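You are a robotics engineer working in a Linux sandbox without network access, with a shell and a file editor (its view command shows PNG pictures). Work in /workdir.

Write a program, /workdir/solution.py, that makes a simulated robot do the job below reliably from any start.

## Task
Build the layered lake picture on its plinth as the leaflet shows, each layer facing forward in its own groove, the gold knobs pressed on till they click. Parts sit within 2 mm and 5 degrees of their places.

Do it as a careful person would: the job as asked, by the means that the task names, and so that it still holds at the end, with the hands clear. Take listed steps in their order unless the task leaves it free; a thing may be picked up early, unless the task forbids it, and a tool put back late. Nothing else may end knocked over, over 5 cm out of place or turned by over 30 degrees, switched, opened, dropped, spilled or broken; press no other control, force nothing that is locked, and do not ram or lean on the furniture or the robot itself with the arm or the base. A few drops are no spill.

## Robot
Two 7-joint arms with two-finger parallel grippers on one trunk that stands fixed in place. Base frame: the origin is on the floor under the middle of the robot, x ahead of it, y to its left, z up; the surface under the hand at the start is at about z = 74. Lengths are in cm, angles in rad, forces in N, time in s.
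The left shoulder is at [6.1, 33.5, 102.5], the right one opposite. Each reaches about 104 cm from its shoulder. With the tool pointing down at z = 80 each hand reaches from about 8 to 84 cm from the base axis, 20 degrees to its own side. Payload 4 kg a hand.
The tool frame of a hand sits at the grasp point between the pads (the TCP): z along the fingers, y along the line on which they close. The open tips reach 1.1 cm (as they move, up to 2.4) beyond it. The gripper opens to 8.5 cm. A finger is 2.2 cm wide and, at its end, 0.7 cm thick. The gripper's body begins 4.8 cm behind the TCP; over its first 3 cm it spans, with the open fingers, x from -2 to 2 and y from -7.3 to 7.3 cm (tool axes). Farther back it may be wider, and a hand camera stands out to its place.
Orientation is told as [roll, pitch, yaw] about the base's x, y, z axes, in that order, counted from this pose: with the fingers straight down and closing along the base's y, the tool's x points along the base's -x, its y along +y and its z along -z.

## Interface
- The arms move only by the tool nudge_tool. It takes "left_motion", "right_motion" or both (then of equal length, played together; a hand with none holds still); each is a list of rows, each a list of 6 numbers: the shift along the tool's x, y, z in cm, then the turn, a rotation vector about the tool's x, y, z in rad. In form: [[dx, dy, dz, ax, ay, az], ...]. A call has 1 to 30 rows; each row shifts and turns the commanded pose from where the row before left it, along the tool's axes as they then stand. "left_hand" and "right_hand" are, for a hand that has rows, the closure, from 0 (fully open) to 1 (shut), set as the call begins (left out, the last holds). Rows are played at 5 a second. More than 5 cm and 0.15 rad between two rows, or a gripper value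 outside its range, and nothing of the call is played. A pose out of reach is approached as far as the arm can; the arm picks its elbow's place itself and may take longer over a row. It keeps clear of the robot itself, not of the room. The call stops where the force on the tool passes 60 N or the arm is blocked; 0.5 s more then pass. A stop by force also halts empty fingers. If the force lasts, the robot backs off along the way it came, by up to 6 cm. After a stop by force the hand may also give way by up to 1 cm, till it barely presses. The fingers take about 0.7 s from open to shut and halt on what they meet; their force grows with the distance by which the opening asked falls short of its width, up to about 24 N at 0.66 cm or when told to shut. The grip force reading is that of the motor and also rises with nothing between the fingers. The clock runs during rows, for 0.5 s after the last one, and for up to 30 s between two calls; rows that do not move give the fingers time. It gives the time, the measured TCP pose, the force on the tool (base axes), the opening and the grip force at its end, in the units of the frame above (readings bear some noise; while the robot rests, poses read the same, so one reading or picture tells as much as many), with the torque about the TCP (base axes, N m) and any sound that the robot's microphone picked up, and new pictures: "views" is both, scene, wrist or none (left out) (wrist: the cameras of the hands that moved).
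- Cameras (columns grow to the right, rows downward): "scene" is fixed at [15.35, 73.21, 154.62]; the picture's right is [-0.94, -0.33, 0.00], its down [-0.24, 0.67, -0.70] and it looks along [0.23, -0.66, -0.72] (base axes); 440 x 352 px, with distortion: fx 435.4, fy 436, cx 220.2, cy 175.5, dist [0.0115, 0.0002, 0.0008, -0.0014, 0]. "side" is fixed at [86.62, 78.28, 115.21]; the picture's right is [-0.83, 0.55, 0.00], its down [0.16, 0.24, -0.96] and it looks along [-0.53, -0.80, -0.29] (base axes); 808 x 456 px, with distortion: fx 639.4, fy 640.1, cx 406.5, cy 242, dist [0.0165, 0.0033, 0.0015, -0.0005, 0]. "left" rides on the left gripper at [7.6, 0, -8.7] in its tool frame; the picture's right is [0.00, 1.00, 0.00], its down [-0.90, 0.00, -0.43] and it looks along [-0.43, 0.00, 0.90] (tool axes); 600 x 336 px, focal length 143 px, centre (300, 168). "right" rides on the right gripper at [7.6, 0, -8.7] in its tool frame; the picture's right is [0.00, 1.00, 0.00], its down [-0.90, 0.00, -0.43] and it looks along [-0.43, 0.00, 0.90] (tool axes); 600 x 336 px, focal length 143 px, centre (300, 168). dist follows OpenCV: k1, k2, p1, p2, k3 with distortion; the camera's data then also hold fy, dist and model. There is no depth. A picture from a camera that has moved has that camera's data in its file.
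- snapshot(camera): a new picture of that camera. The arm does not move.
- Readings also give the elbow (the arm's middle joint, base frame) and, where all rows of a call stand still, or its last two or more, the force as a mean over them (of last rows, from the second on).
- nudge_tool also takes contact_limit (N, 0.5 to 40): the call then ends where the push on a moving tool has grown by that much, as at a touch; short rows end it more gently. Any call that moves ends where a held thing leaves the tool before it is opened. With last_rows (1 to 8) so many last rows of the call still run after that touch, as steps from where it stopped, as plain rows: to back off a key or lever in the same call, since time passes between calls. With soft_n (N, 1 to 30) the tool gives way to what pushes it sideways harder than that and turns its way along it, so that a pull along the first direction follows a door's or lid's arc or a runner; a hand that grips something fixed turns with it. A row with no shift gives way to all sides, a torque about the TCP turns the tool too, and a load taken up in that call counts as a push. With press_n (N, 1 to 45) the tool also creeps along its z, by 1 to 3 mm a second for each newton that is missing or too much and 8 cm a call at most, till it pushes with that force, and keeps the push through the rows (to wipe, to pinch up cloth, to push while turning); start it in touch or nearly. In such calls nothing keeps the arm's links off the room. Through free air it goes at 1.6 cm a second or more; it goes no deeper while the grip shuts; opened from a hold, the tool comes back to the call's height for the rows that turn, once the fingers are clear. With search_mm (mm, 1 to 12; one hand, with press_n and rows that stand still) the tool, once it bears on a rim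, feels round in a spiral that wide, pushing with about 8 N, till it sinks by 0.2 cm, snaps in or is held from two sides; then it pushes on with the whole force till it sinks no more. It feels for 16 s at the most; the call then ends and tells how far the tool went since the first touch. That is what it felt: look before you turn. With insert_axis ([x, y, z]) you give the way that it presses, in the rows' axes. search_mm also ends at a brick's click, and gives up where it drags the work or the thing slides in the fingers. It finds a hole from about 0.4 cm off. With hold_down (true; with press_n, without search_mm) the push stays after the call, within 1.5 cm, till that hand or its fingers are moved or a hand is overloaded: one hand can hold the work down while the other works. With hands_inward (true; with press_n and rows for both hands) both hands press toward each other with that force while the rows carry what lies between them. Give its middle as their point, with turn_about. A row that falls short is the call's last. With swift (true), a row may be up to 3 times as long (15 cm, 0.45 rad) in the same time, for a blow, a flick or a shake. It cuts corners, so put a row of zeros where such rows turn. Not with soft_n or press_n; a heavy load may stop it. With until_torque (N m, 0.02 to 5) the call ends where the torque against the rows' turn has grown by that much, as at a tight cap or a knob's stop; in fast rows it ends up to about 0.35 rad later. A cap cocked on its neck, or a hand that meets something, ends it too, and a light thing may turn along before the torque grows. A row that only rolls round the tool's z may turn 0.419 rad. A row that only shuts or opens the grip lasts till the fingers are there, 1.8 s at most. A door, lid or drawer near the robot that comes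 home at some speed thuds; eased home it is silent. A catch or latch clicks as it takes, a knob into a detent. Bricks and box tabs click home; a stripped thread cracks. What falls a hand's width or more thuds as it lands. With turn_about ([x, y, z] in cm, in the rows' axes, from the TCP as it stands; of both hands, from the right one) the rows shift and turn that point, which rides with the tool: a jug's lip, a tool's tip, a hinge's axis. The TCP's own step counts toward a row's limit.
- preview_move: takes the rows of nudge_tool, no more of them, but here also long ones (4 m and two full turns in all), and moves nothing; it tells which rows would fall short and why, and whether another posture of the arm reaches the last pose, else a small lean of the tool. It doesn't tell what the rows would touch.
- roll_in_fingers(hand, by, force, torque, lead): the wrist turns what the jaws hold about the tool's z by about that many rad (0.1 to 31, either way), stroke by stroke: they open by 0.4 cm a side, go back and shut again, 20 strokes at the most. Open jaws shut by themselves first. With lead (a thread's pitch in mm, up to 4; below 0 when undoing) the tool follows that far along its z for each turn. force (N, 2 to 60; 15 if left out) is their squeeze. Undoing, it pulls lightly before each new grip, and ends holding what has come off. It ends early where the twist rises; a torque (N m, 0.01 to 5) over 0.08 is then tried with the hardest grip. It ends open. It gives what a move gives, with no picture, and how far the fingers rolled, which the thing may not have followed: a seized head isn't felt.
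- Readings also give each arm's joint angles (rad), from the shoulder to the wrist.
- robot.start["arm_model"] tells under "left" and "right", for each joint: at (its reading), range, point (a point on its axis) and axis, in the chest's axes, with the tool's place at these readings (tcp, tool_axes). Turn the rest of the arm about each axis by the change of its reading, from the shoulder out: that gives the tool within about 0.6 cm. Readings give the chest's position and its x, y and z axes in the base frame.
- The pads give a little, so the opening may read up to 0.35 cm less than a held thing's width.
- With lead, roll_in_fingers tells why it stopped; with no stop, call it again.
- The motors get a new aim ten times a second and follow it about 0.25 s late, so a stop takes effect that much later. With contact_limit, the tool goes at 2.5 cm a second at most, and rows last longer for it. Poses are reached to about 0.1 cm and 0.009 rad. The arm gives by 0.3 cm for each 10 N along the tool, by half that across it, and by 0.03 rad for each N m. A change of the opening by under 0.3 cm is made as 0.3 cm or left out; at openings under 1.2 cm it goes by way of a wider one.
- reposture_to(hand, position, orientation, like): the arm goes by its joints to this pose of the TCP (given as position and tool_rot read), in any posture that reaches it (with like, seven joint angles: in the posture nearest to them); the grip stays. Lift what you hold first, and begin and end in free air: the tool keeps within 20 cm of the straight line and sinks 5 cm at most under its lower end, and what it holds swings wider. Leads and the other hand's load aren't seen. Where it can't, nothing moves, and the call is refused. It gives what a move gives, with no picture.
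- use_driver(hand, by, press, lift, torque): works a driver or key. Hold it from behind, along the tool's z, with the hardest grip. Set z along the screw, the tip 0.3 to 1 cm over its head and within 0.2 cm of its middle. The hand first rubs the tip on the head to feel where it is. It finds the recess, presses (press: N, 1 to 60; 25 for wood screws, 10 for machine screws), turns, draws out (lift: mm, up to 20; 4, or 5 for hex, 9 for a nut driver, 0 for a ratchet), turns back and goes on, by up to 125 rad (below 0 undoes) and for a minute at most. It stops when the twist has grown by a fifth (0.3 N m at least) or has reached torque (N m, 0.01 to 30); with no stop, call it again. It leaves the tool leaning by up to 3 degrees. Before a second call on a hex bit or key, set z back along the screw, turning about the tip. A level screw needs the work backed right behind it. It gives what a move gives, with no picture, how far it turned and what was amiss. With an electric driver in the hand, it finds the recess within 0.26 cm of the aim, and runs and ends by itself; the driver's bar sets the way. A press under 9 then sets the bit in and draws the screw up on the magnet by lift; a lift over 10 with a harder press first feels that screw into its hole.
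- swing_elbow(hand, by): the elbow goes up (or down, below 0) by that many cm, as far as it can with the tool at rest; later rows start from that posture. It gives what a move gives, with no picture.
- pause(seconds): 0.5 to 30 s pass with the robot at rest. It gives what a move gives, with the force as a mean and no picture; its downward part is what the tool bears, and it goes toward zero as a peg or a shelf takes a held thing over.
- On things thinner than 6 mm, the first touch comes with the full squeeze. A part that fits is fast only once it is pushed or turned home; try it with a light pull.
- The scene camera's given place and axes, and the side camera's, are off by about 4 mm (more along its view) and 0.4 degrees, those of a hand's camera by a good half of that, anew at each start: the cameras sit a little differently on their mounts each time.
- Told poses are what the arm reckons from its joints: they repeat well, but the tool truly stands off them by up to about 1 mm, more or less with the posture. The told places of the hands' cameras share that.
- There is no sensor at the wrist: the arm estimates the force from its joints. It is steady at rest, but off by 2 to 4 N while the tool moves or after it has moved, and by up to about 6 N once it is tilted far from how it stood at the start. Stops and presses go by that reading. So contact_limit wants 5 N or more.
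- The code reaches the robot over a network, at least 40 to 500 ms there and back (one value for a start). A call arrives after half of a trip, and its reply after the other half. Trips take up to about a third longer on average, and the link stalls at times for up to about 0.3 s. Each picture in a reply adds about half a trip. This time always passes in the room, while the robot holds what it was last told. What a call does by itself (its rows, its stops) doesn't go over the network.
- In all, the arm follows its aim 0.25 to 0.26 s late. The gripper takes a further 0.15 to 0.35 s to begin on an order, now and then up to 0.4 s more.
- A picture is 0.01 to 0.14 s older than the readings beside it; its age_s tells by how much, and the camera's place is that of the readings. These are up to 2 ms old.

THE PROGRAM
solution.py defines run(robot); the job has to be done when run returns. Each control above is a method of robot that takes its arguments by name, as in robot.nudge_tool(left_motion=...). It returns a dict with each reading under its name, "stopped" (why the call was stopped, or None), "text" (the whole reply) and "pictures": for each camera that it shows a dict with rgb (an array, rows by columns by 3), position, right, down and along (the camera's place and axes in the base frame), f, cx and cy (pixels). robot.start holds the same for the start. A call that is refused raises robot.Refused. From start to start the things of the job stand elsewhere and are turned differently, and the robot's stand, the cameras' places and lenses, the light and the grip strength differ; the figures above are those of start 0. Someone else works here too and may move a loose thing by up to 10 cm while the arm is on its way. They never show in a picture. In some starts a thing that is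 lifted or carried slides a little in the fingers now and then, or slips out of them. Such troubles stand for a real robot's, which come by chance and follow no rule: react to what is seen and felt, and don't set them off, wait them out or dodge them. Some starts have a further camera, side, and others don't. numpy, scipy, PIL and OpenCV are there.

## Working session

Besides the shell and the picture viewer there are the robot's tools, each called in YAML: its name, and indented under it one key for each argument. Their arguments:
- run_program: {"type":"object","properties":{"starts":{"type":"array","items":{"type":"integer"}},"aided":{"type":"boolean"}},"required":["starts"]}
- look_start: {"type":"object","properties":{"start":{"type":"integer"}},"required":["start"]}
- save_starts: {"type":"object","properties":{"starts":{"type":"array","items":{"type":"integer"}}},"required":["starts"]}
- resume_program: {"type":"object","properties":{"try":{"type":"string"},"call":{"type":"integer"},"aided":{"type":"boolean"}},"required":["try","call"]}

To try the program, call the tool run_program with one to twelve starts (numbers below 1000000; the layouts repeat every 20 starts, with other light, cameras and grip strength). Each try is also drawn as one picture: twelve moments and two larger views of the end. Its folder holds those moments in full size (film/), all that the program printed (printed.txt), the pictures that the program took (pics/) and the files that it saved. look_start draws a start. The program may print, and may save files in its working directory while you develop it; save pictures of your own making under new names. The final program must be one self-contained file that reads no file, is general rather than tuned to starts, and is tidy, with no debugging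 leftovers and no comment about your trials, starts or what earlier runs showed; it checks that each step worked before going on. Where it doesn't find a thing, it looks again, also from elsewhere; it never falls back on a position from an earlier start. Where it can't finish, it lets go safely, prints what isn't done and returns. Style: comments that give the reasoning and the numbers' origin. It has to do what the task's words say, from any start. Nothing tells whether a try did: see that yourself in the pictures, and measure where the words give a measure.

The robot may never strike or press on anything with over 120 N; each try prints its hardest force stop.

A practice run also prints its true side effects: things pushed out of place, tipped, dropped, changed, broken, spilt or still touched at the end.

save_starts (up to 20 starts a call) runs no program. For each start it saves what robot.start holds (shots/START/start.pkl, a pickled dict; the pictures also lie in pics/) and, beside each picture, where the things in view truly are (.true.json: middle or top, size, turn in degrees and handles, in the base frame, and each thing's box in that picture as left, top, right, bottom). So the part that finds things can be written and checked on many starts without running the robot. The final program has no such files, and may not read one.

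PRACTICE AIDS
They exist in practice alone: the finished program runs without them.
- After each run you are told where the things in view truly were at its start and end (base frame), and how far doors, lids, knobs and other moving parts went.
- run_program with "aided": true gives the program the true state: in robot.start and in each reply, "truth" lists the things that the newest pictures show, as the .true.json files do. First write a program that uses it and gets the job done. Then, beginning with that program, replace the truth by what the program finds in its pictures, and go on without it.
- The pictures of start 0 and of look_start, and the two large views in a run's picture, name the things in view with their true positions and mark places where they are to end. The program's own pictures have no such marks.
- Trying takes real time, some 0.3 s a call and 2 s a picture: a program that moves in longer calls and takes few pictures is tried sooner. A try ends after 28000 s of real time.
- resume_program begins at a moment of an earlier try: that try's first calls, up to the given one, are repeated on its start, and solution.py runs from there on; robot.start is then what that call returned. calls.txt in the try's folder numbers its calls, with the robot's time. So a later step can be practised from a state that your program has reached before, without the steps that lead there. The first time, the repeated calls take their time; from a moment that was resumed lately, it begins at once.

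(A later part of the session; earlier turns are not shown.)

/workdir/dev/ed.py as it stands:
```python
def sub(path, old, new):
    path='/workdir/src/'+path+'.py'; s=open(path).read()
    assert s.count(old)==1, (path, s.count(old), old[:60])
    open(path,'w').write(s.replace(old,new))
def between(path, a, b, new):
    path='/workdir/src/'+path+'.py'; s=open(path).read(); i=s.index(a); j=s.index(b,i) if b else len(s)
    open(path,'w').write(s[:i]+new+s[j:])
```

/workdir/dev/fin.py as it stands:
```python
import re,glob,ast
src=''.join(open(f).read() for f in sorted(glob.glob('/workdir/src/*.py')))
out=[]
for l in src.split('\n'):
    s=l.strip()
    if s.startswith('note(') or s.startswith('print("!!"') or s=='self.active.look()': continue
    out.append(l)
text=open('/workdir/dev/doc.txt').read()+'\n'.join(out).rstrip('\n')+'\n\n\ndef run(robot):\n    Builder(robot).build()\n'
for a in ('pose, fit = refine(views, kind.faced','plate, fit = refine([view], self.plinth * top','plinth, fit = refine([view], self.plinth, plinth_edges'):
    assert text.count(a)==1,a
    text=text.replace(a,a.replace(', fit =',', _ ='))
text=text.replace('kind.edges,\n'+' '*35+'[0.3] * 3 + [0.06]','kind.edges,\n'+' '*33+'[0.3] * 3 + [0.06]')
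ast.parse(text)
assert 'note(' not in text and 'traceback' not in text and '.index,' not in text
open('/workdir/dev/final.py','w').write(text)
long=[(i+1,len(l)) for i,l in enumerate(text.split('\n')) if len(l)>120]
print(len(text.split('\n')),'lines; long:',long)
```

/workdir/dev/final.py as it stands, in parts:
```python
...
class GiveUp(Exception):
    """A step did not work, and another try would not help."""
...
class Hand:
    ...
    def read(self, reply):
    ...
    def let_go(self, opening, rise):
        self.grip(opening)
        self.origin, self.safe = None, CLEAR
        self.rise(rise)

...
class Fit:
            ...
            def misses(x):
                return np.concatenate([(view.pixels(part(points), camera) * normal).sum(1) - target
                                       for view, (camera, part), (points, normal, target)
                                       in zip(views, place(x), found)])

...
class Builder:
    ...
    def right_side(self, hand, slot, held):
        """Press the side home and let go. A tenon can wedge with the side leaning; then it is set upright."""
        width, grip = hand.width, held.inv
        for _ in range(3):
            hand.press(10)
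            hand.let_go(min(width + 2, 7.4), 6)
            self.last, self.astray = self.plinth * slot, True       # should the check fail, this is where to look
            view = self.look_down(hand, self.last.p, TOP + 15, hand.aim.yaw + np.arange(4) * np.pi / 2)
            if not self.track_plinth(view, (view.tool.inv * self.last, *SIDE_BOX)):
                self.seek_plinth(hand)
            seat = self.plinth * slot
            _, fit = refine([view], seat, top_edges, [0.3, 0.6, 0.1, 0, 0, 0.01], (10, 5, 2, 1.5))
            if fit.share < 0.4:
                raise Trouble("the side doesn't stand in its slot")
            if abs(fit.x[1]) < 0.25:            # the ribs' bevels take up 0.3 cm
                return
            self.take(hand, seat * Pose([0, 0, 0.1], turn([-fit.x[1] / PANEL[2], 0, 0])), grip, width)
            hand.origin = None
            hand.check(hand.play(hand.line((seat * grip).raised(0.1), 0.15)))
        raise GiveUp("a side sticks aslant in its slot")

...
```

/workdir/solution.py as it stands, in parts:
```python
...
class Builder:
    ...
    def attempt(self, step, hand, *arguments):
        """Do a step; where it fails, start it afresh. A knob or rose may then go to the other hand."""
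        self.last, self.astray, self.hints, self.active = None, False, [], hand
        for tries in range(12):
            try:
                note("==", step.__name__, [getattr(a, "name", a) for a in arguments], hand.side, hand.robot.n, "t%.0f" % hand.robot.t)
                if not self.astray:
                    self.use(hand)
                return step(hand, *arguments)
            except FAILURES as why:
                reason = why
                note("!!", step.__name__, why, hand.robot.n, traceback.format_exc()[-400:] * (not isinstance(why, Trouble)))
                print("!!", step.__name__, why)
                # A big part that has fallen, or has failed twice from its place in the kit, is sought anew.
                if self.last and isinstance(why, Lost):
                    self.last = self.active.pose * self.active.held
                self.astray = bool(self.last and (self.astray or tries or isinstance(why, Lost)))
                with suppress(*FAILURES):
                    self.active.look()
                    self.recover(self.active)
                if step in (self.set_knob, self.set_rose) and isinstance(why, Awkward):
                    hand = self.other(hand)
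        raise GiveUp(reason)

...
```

```bash
cd /workdir; grep -n "\.found\|\.miss\b\|\.sought\|\.count\b\|\.told\|\.glare\|\.error\b" dev/final.py | cut -c1-140; grep -n -i "trial\|earlier\|start [0-9]\|debug\|open(\|pickle\|truth" dev/final.py | cut -c1-140; cat dev/rec.py | head -70; cat dev/e9.py; cat dev/mk.sh
```

```text
45:FAILURES = (Trouble, ValueError, IndexError, cv2.error)     # the others arise where a picture shows nothing to fit
158:            error, J = self.error(pose, q)
175:                error, J = self.error(pose, q)
476:        self.told = Pose(picture["position"], Rotation.from_matrix(axes).as_matrix())
477:        self.camera = self.told * fix
478:        self.tool = self.told * MOUNT.inv
626:            found, self.sought = [], 0
631:                self.sought += sum(p[3] for p in parts)
647:        self.x, self.miss, self.found = x, misses(x), found
648:        self.error = np.sqrt(np.diag(np.linalg.inv(normal_matrix))) * spread
649:        self.count = int((np.abs(self.miss) < 0.8).sum())
650:        self.share = self.count / max(self.sought, 1)
858:        self.glare = rgb[..., 1] > 228          # only a sunlit board is this bright; it loses its tint
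871:        return self.plain & (self.red < 0.04) & ~self.glare
1706:        if fit.share < 0.55 or fit.error[:2].max() > 0.1:
1742:            fit = Fit(views, lambda x: [(v.told.moved(x[:6]), guess.moved(np.r_[x[6:9], 0, 0, x[9]])) for v in views],
1939:            if fit.share > 0.8 and fit.error[0] < 0.06:
1134:    def trial(tilt, heading):
1141:    trials = [trial(tilt, heading) for tilt in kind.tilts + kind.propped for heading in headings(tilt, 15)]
1142:    _, tilt, heading, _ = min(trials, key=lambda t: t[0])
1143:    cost, _, _, pose = min((trial(tilt, heading + more) for more in range(-9, 10, 3)), key=lambda t: t[0])
1144:    rival = min(t[0] for t in trials if t[3].R[:, 2] @ pose.R[:, 2] < 0.5)


# ---- development only: keep every picture with the truth beside it
import pickle, sys, os, traceback
np.set_printoptions(suppress=True, precision=2, linewidth=200)
LOG = []
TRUTH = {}
NOTES = open('notes.txt', 'w')
def note(*a):
    print(*a, file=NOTES, flush=True)
class Spy:
    def __init__(self, robot):
        self.r = robot; self.start = robot.start; self.Refused = robot.Refused; self.n = 0; self.t = 0
        self.keep(robot.start)
    def keep(self, reply):
        self.truth = reply.get('truth') or getattr(self, 'truth', None)
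        if 'time_s' in reply and 'left_position' in reply: self.arm = reply
        self.t = reply.get('time_s', self.t)
    def __getattr__(self, name):
        def call(**k):
            if name == 'swing_elbow': note('   before swing', np.array(self.arm[k['hand'] + '_joint angles']))
            reply = getattr(self.r, name)(**k); self.n += 1; self.keep(reply); self.last = reply
            if name != 'snapshot' and name != 'preview_move':
                s = 'left' if 'left_motion' in k or k.get('hand') == 'left' else 'right'
                opts = {a: b for a, b in k.items() if not a.endswith('_motion') and a not in ('position', 'like', 'orientation')}
                if name != 'nudge_tool' or reply['stopped'] or 'reach' in reply['text'] or 'heard' in reply['text'] or 'sound' in reply['text']:
                    extra = [l for l in reply['text'].split('\n') if not l.startswith(('left_', 'right_', 'chest', 'time_s'))]
                    note('   #%d t%.0f' % (self.n, self.t), name[:5], s[0], opts, np.array(reply[s + '_position']), 'F', np.array(reply[s + '_force']), 'w', reply[s + '_gripper_width'], ' | '.join(e.split('; the commanded')[0] for e in extra if 'joints allow' not in e)[:230], np.array(reply[s + '_joint angles']) if name != 'nudge_tool' else '')
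            return reply
        return call
_look = Hand.look
def look(self, *a, **k):
    aim = self.aim
    v = _look(self, *a, **k); r = self.robot.last
    f = sys._getframe(1); tag = f.f_code.co_name + '<' + f.f_back.f_code.co_name
    LOG.append(dict(tag=tag, n=self.robot.n, side=self.side, pic=r['pictures'][self.side], ap=aim.p, aR=aim.R, w=self.width, q=self.q,
                    fp=self.fix.p, fR=self.fix.R, truth=r.get('truth'), t=self.robot.t))
    v.index = len(LOG) - 1
    if 0.1 < self.width and self.origin and r.get('truth'):
        t = min((t for t in r['truth'] if 'board' not in t['name'] and 'plinth' not in t['name']), default=None,
                key=lambda t: np.linalg.norm(np.array(t['centre']) - v.tool([0, 0, {12.9: 4.4, 1.4: 4.1}.get(t['size'][0], 1.8)])))
        if t: note('  ~true in hand', v.index, t['name'], v.tool.inv(t['centre']), 'tilt', t['tilt'])
    return v
Hand.look = look
def save():
    pickle.dump(LOG, open('log.pkl', 'wb'))

def run(robot):
    robot=Spy(robot)
    try: Builder(robot).build()
    except Exception:
        note(traceback.format_exc()[-900:]); print('CRASH')
    finally: save()
cd /workdir; cat src/[a-y]_*.py > dev/lib.py
```

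look_start:
  start: 7

```text
time_s: 0.0
left_position: [48.6, 24.18, 100.7]
left_tool_rot: [0.0, 0.002, 0.0]
left_force: [0.0, 0.0, 0.0]
left_moment: [0.0, 0.0, 0.0]
left_gripper_width: 8.52
left_gripper_force: 0.0
left_joint angles: [-0.204, 0.401, -0.588, 1.557, 0.23, 1.255, 2.724]
left_elbow: [21.59, 36.92, 141.3]
right_position: [49.45, -22.49, 104.25]
right_tool_rot: [0.0, 0.0, 0.0]
right_force: [0.0, 0.0, 0.0]
right_moment: [0.0, 0.0, 0.0]
right_gripper_width: 8.52
right_gripper_force: 0.0
right_joint angles: [-0.436, 0.579, -1.157, 1.428, 0.529, 1.473, 2.431]
right_elbow: [26.11, -43.39, 137.99]
chest position: [-0.01, -0.01, 102.49]
chest axes: [[1.0, 0.0004, 0.0], [-0.0004, 1.0, 0.0], [0.0, 0.0, 1.0]]
pictures: runs/039_start7/pics/000_scene.png, runs/039_start7/pics/000_right.png, runs/039_start7/pics/000_left.png, runs/039_start7/pics/000_side.png
```

View /workdir/runs/039_start7/pics/000_side.png

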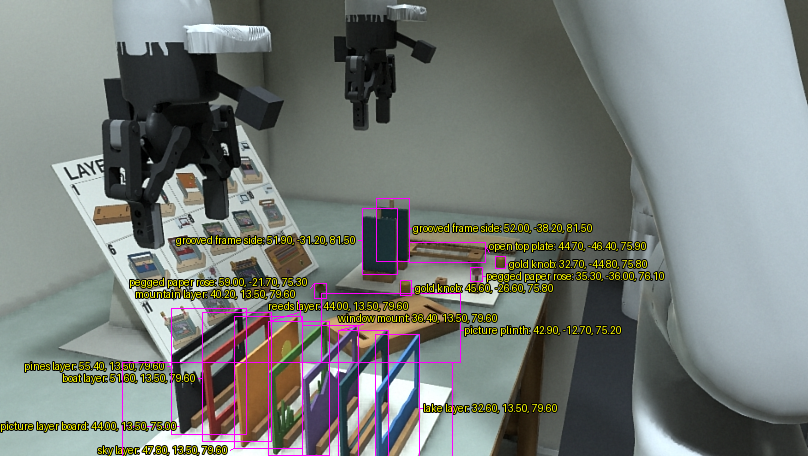

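View /workdir/runs/039_start7/pics/000_right.png

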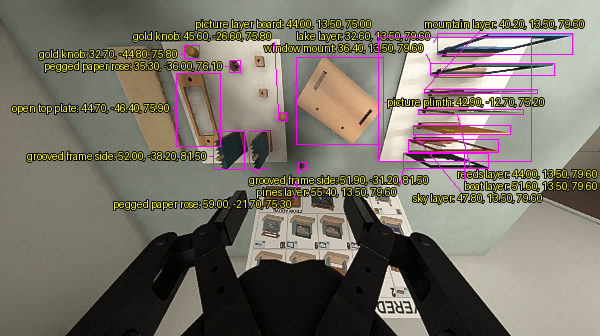

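```bash
cd /workdir; ls v | grep -i "leaf\|man\|sheet" ; ls v | wc -l; ls -t v | tail -20 | tr '\n' ' '; ls runs | head -8
```

```text
6
a.png b.png c.png m2.png m1.png m0.png 002_start0
003_start0
004_start0
005_start0
006_start13
006_start18
006_start2
006_start6
```

```bash
cd /workdir; cat dev/e1.py | head -40; cat dev/rect.py | head -30; ls runs/002_start0 runs/002_start0/pics | head -40
```

```text
def run(robot):
    a=Arm(robot,'right'); l=Arm(robot,'left')
    print([m for m in dir(robot) if not m.startswith('_')])

    r=l.go([35,55,108]); l.show(); print(r['text']); print(r.keys())
    # leaflet
    R=down(0,-45)
    a.go([45,1,105],R); a.show()
    a.cam_go([46,0,101],R); a.show(); r=a.look('leaf'); print(r['text']); print(r.keys())
    R=down(0,-55)
    for z,x in ((99,52.5),(93,48.5)):
        for y in (12,0,-12):
            a.cam_go([x,y,z+2],R); a.show(); a.look('leaf')
    a.go([40,0,105],down(0))
    a.go([32,3.7,84],down(0)); a.show(); a.look('plinth')
    a.grip(1.0,8); a.show(); a.look('closed')
    a.go([36,-4,80],down(0)); a.show(); a.look('plinth')
    a.go([36,-9,79],down(0)); a.show(); a.look('rose')
    a.go([36,-9,92],down(0))
    a.go([36,-25,80],down(0)); a.show(); a.look('knob')
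    a.go([36,-25,95],down(0))
    a.go([50,-20,91],down(0)); a.show(); a.look('sides')
    a.go([46.5,-23.3,90],down(0)); a.show(); a.look('sides')
    a.go([46.5,-23.3,95],down(0));
    a.go([46.5,-24,92],down(90)); a.show(); a.look('sides')
    a.go([46.5,-19,91],down(90)); a.show(); a.look('sides')
    a.go([46.5,-24,100],down(0))
exec(open('/workdir/dev/base.py').read())
import json
np.set_printoptions(suppress=True,precision=3,linewidth=200)
def loadpic(f):
    d=json.load(open(f+'.json')); d={k:(np.array(v) if isinstance(v,list) else v) for k,v in d.items()}
    d['rgb']=cv2.imread(f+'.png')[:,:,::-1].copy(); return d
def proj(p,X):
    C=np.array([p['right'],p['down'],p['along']]); a=(X-p['position'])@C.T
    x=a[...,0]/a[...,2]; y=a[...,1]/a[...,2]
    if 'dist' in p:
        k1,k2,p1,p2,k3=p['dist']; r2=x*x+y*y; s=1+k1*r2+k2*r2*r2
        x,y=x*s+2*p1*x*y+p2*(r2+2*x*x),y*s+p1*(r2+2*y*y)+2*p2*x*y
    return np.stack([p['f']*x+p['cx']-.5,p.get('fy',p['f'])*y+p['cy']-.5],-1)
def rect(p,o,ex,ey,xr,yr,s=80,gain=1):
    xs=np.arange(xr[0],xr[1],1/s); ys=np.arange(yr[1],yr[0],-1/s)
    X=np.array(o)+xs[None,:,None]*np.array(ex)+ys[:,None,None]*np.array(ey)
    uv=proj(p,X).astype(np.float32)
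    im=cv2.remap(p['rgb'][:,:,::-1].copy(),uv[...,0],uv[...,1],cv2.INTER_CUBIC)
    im=np.clip(im*float(gain),0,255).astype(np.uint8)
    for x in range(int(np.ceil(xr[0])),int(xr[1])+1):
        for y in range(int(np.ceil(yr[0])),int(yr[1])+1):
            c=(int((x-xr[0])*s),int((yr[1]-y)*s)); cv2.circle(im,c,3 if x==0 or y==0 else 1,(255,255,0),-1)
    return im
runs/002_start0:
calls.txt
film
film.png
pics
printed.txt
solution.py

runs/002_start0/pics:
000_left.json
000_left.png
000_right.json
000_right.png
000_scene.json
000_scene.png
000_side.json
000_side.png
005_right.json
005_right.png
```

```bash
cd /workdir; ls runs/002_start0/pics/*.png | tr '\n' ' '; python3 - <<'E'
import cv2,glob,numpy as np
fs=sorted(glob.glob('/workdir/runs/002_start0/pics/*_right.png'))[1:8]
print(fs)
ims=[cv2.imread(f) for f in fs[4:7]]
im=np.vstack([cv2.resize(i[20:240,100:500],None,fx=2.6,fy=2.6,interpolation=cv2.INTER_CUBIC) for i in (ims[0],ims[2])])
cv2.imwrite('/workdir/v/a.png',im)
E
```

```text
runs/002_start0/pics/000_left.png runs/002_start0/pics/000_right.png runs/002_start0/pics/000_scene.png runs/002_start0/pics/000_side.png runs/002_start0/pics/005_right.png ['/workdir/runs/002_start0/pics/005_right.png']Traceback (most recent call last):
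  File "<stdin>", line 5, in <module>
IndexError: list index out of range
```

View /workdir/v/a.png

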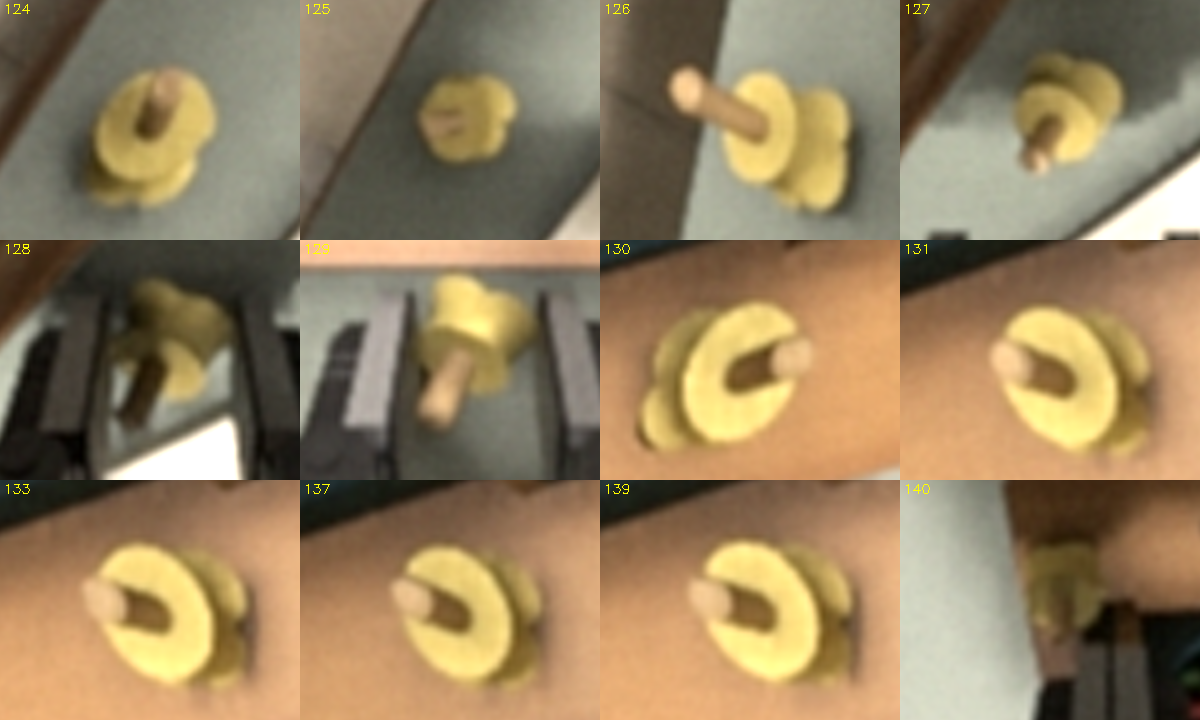

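```bash
cd /workdir; ls runs/003_start0 runs/003_start0/pics | grep png | tr '\n' ' '; python3 - <<'E'
import cv2,glob,numpy as np
fs=sorted(glob.glob('/workdir/runs/003_start0/pics/*_right.png'))
print(fs)
ims=[cv2.imread(f) for f in fs[1:9]]
while len(ims)<8: ims.append(ims[0]*0)
cv2.imwrite('/workdir/v/a.png',np.vstack([np.hstack(ims[k:k+2]) for k in (0,2,4,6)]))
E
```

```text
film.png 000_left.png 000_right.png 000_scene.png 000_side.png 005_right.png 007_right.png 009_right.png 012_right.png 014_right.png 017_right.png 019_right.png 023_right.png 026_right.png 028_right.png 030_right.png 034_right.png 037_right.png 040_right.png 043_right.png 046_right.png ['/workdir/runs/003_start0/pics/000_right.png', '/workdir/runs/003_start0/pics/005_right.png', '/workdir/runs/003_start0/pics/007_right.png', '/workdir/runs/003_start0/pics/009_right.png', '/workdir/runs/003_start0/pics/012_right.png', '/workdir/runs/003_start0/pics/014_right.png', '/workdir/runs/003_start0/pics/017_right.png', '/workdir/runs/003_start0/pics/019_right.png', '/workdir/runs/003_start0/pics/023_right.png', '/workdir/runs/003_start0/pics/026_right.png', '/workdir/runs/003_start0/pics/028_right.png', '/workdir/runs/003_start0/pics/030_right.png', '/workdir/runs/003_start0/pics/034_right.png', '/workdir/runs/003_start0/pics/037_right.png', '/workdir/runs/003_start0/pics/040_right.png', '/workdir/runs/003_start0/pics/043_right.png', '/workdir/runs/003_start0/pics/046_right.png']
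```

View /workdir/v/a.png

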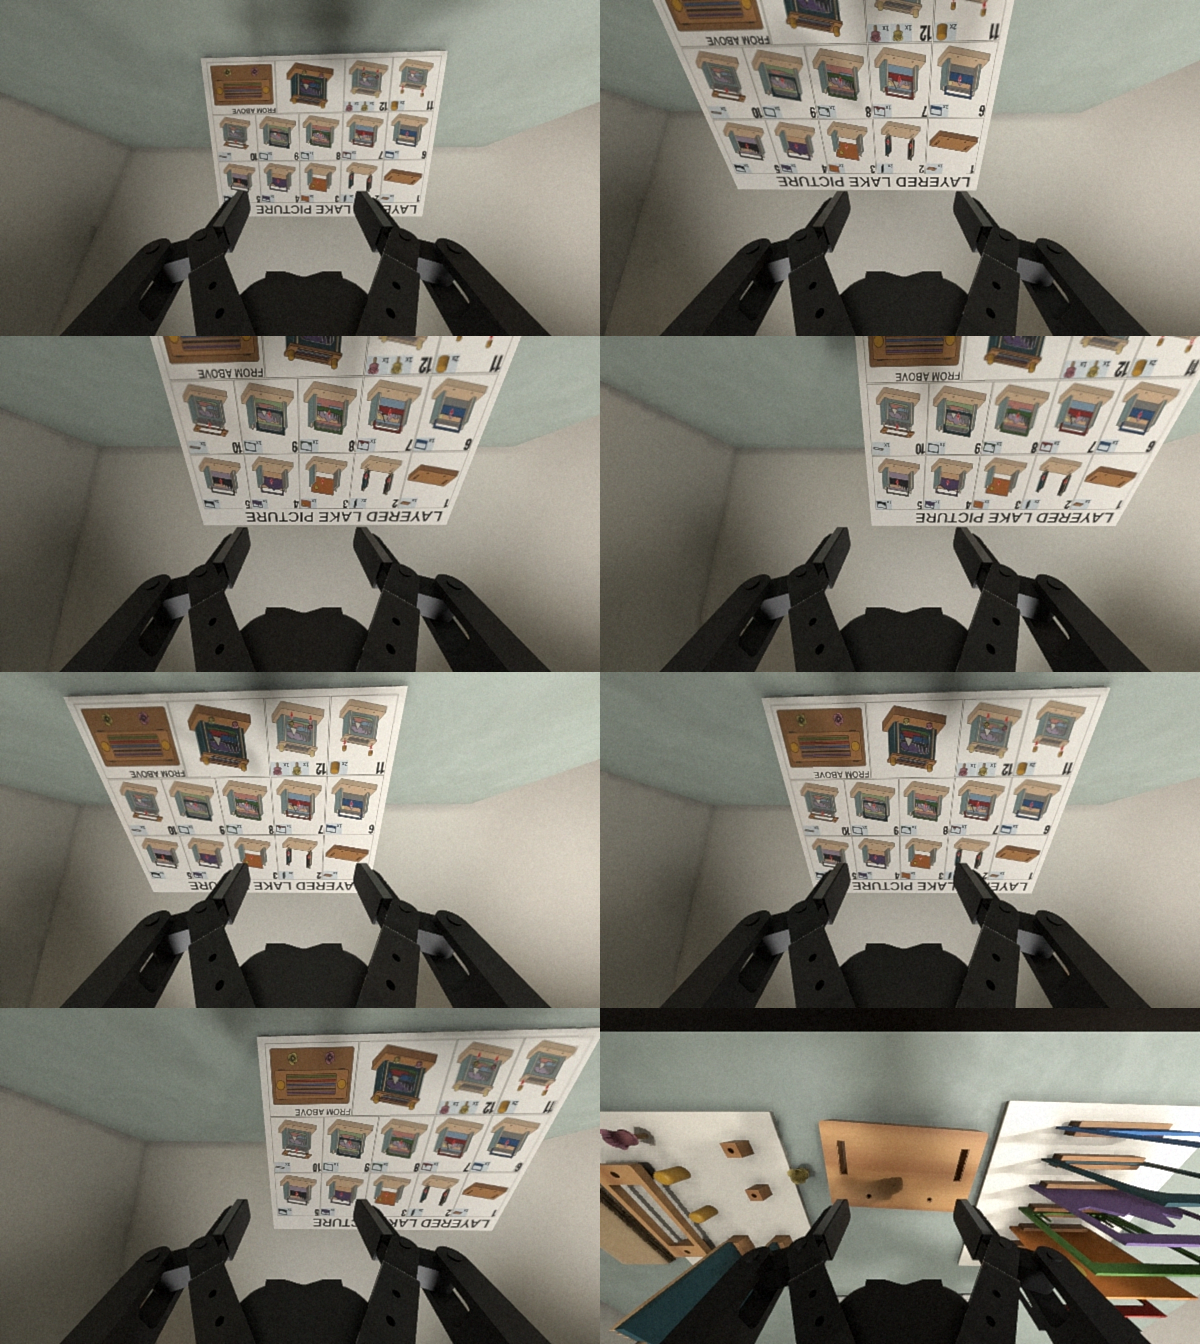

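```bash
cd /workdir; python3 - <<'E'
p='/workdir/dev/fin.py'; t=open(p).read()
add='''for a,b in (("found, self.sought = [], 0","found, sought = [], 0"),("self.sought += ","sought += "),
            ("        self.x, self.miss, self.found = x, misses(x), found\\n","        self.x = x\\n"),
            ("        self.count = int((np.abs(self.miss) < 0.8).sum())\\n        self.share = self.count / max(self.sought, 1)\\n",
             "        self.share = (np.abs(misses(x)) < 0.8).sum() / max(sought, 1)       # of the edge points, those that fit\\n")):
    assert text.count(a)==1,a
    text=text.replace(a,b)
ast.parse(text)
assert 'fit.count' not in text and 'fit.sought' not in text
'''
t=t.replace("ast.parse(text)\n",add,1)
open(p,'w').write(t)
E
python3 dev/fin.py; python3 dev/lint.py dev/final.py; cp dev/final.py solution.py; sed -n 615,652p solution.py; tail -52 solution.py; python3 -c "import solution"
```

```text
2714 lines; long: []
never used: ['run']
unused in cue {'view'}
class Fit:
    """Moves a model's numbers x till its edges lie on those in the pictures.

    place(x) gives a (camera, part) pose for each view; edges(view, part) gives the edges to seek.
    spread is how far each number is expected to be from its first guess; boxes(view) gives what is in the way.
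    """

    def __init__(self, views, place, edges, guess, spread, reaches=(6, 3, 1.5), boxes=None):
        guess, spread = np.array(guess, float), np.array(spread, float)
        x = guess.copy()
        for reach in reaches:
            found, sought = [], 0
            for view, (camera, part) in zip(views, place(x)):
                seen_as = view.camera * camera.inv * part
                parts = [measure(view, seen_as, e, reach, boxes(view) if boxes else ()) for e in edges(view, seen_as)]
                found.append([np.concatenate([p[i] for p in parts]) for i in range(3)])
                sought += sum(p[3] for p in parts)

            def misses(x):
                return np.concatenate([(view.pixels(part(points), camera) * normal).sum(1) - target
                                       for view, (camera, part), (points, normal, target)
                                       in zip(views, place(x), found)])

            miss = misses(x)
            J = np.stack([(misses(x + d) - miss) * 1e3 for d in np.diag(spread) * 1e-3], 1)
            step = np.zeros(len(x))
            # Outliers lose their say step by step; 0.5 px is an edge point's worth.
            for scale in reach * np.array([1.0, 0.6, 0.4, 0.3, 0.3]):
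                weight = 1 / (1 + ((miss + J @ step) / scale) ** 2) ** 2 / 0.5 ** 2
                normal_matrix = J.T @ (J * weight[:, None]) + np.eye(len(x))
                step = -np.linalg.solve(normal_matrix, J.T @ (weight * miss) + (x - guess) / spread)
            x = x + step * spread
        self.x = x
        self.error = np.sqrt(np.diag(np.linalg.inv(normal_matrix))) * spread
        self.share = (np.abs(misses(x)) < 0.8).sum() / max(sought, 1)       # of the edge points, those that fit


# ---------------------------------------------------------------- the kit
        inward = unit((hand.chain.points[1] + [36, 0, 0] - hand.aim.p) * [1, 1, 0])
        for shift in (0, 5, 10):
            with suppress(Awkward):
                pose = hand.aim.shifted(shift * inward)
                return hand.move(pose.at_height(max(pose.p[2], min(CLEAR, hand.chain.ceiling(pose)))))

    def attempt(self, step, hand, *arguments):
        """Do a step; where it fails, start it afresh. A knob or rose may then go to the other hand."""
        self.last, self.astray, self.hints, self.active = None, False, [], hand
        for tries in range(12):
            try:
                if not self.astray:
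                    self.use(hand)
                return step(hand, *arguments)
            except FAILURES as why:
                reason = why
                # A big part that has fallen, or has failed twice from its place in the kit, is sought anew.
                if self.last and isinstance(why, Lost):
                    self.last = self.active.pose * self.active.held
                self.astray = bool(self.last and (self.astray or tries or isinstance(why, Lost)))
                with suppress(*FAILURES):
                    self.recover(self.active)
                if step in (self.set_knob, self.set_rose) and isinstance(why, Awkward):
                    hand = self.other(hand)
        raise GiveUp(reason)

    def build(self):
        right, left = self.right, self.left
        steps = [("the look at the kit", self.survey, right),
                 ("the first side", self.set_side, right),
                 ("the second side", self.set_side, right),
                 *(("the " + layer.name, self.set_layer, left, layer) for layer in LAYERS),
                 ("the top plate", self.set_plate, right),
                 ("the left knob", self.set_knob, right, -1),
                 ("the right knob", self.set_knob, right, 1),
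                 ("the green rose", self.set_rose, right, GreenRose, 1),
                 ("the pink rose", self.set_rose, right, PinkRose, -1)]
        for number, (_, *step) in enumerate(steps):
            try:
                self.attempt(*step)
            except GiveUp as why:
                print("Stopped: %s. Not done: %s." % (why, ", ".join(name for name, *_ in steps[number:])))
                break
        else:
            print("The lake picture is built.")
        for hand in (self.left, self.right):
            with suppress(*FAILURES):
                self.park(hand)


def run(robot):
    Builder(robot).build()
```

```bash
cd /workdir; python3 - <<'E'
exec(open('/workdir/dev/ed.py').read())
sub('m_builder','''        raise GiveUp("a side sticks aslant in its slot")''','''        hand.let_go(min(width + 2, 7.4), 6)
        raise GiveUp("a side sticks aslant in its slot")''')
sub('o_small','''                print("!!", step.__name__, why)
''','''                print("Setback: %s." % why)
''')
E
python3 dev/fin.py; python3 dev/lint.py dev/final.py; cp dev/final.py solution.py; grep -n "print(" solution.py
```

```text
2716 lines; long: []
never used: ['run']
unused in cue {'view'}
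818:def footprint(pose, half_x, half_y):
1757:            plate, plate_fit = find_plate([view], footprint(plinth, 10, 6.4))
1797:        sides = find_sides(views, footprint(self.board, *BOARD[:2]))
2027:        plate, fit = find_plate([view], footprint(self.plinth, 10, 6.4))
2453:        bare = np.where(footprint(self.board, BOARD[0] + 1, BOARD[1] + 1),
2455:        on = footprint(self.board, BOARD[0] - 3, BOARD[1] - 3)
2456:        off = (~footprint(self.board, BOARD[0] + 3, BOARD[1] + 3)
2457:               & ~footprint(self.rack_board, BOARD[0] + 3, BOARD[1] + 3))
2679:                print("Setback: %s." % why)
2705:                print("Stopped: %s. Not done: %s." % (why, ", ".join(name for name, *_ in steps[number:])))
2708:            print("The lake picture is built.")
```

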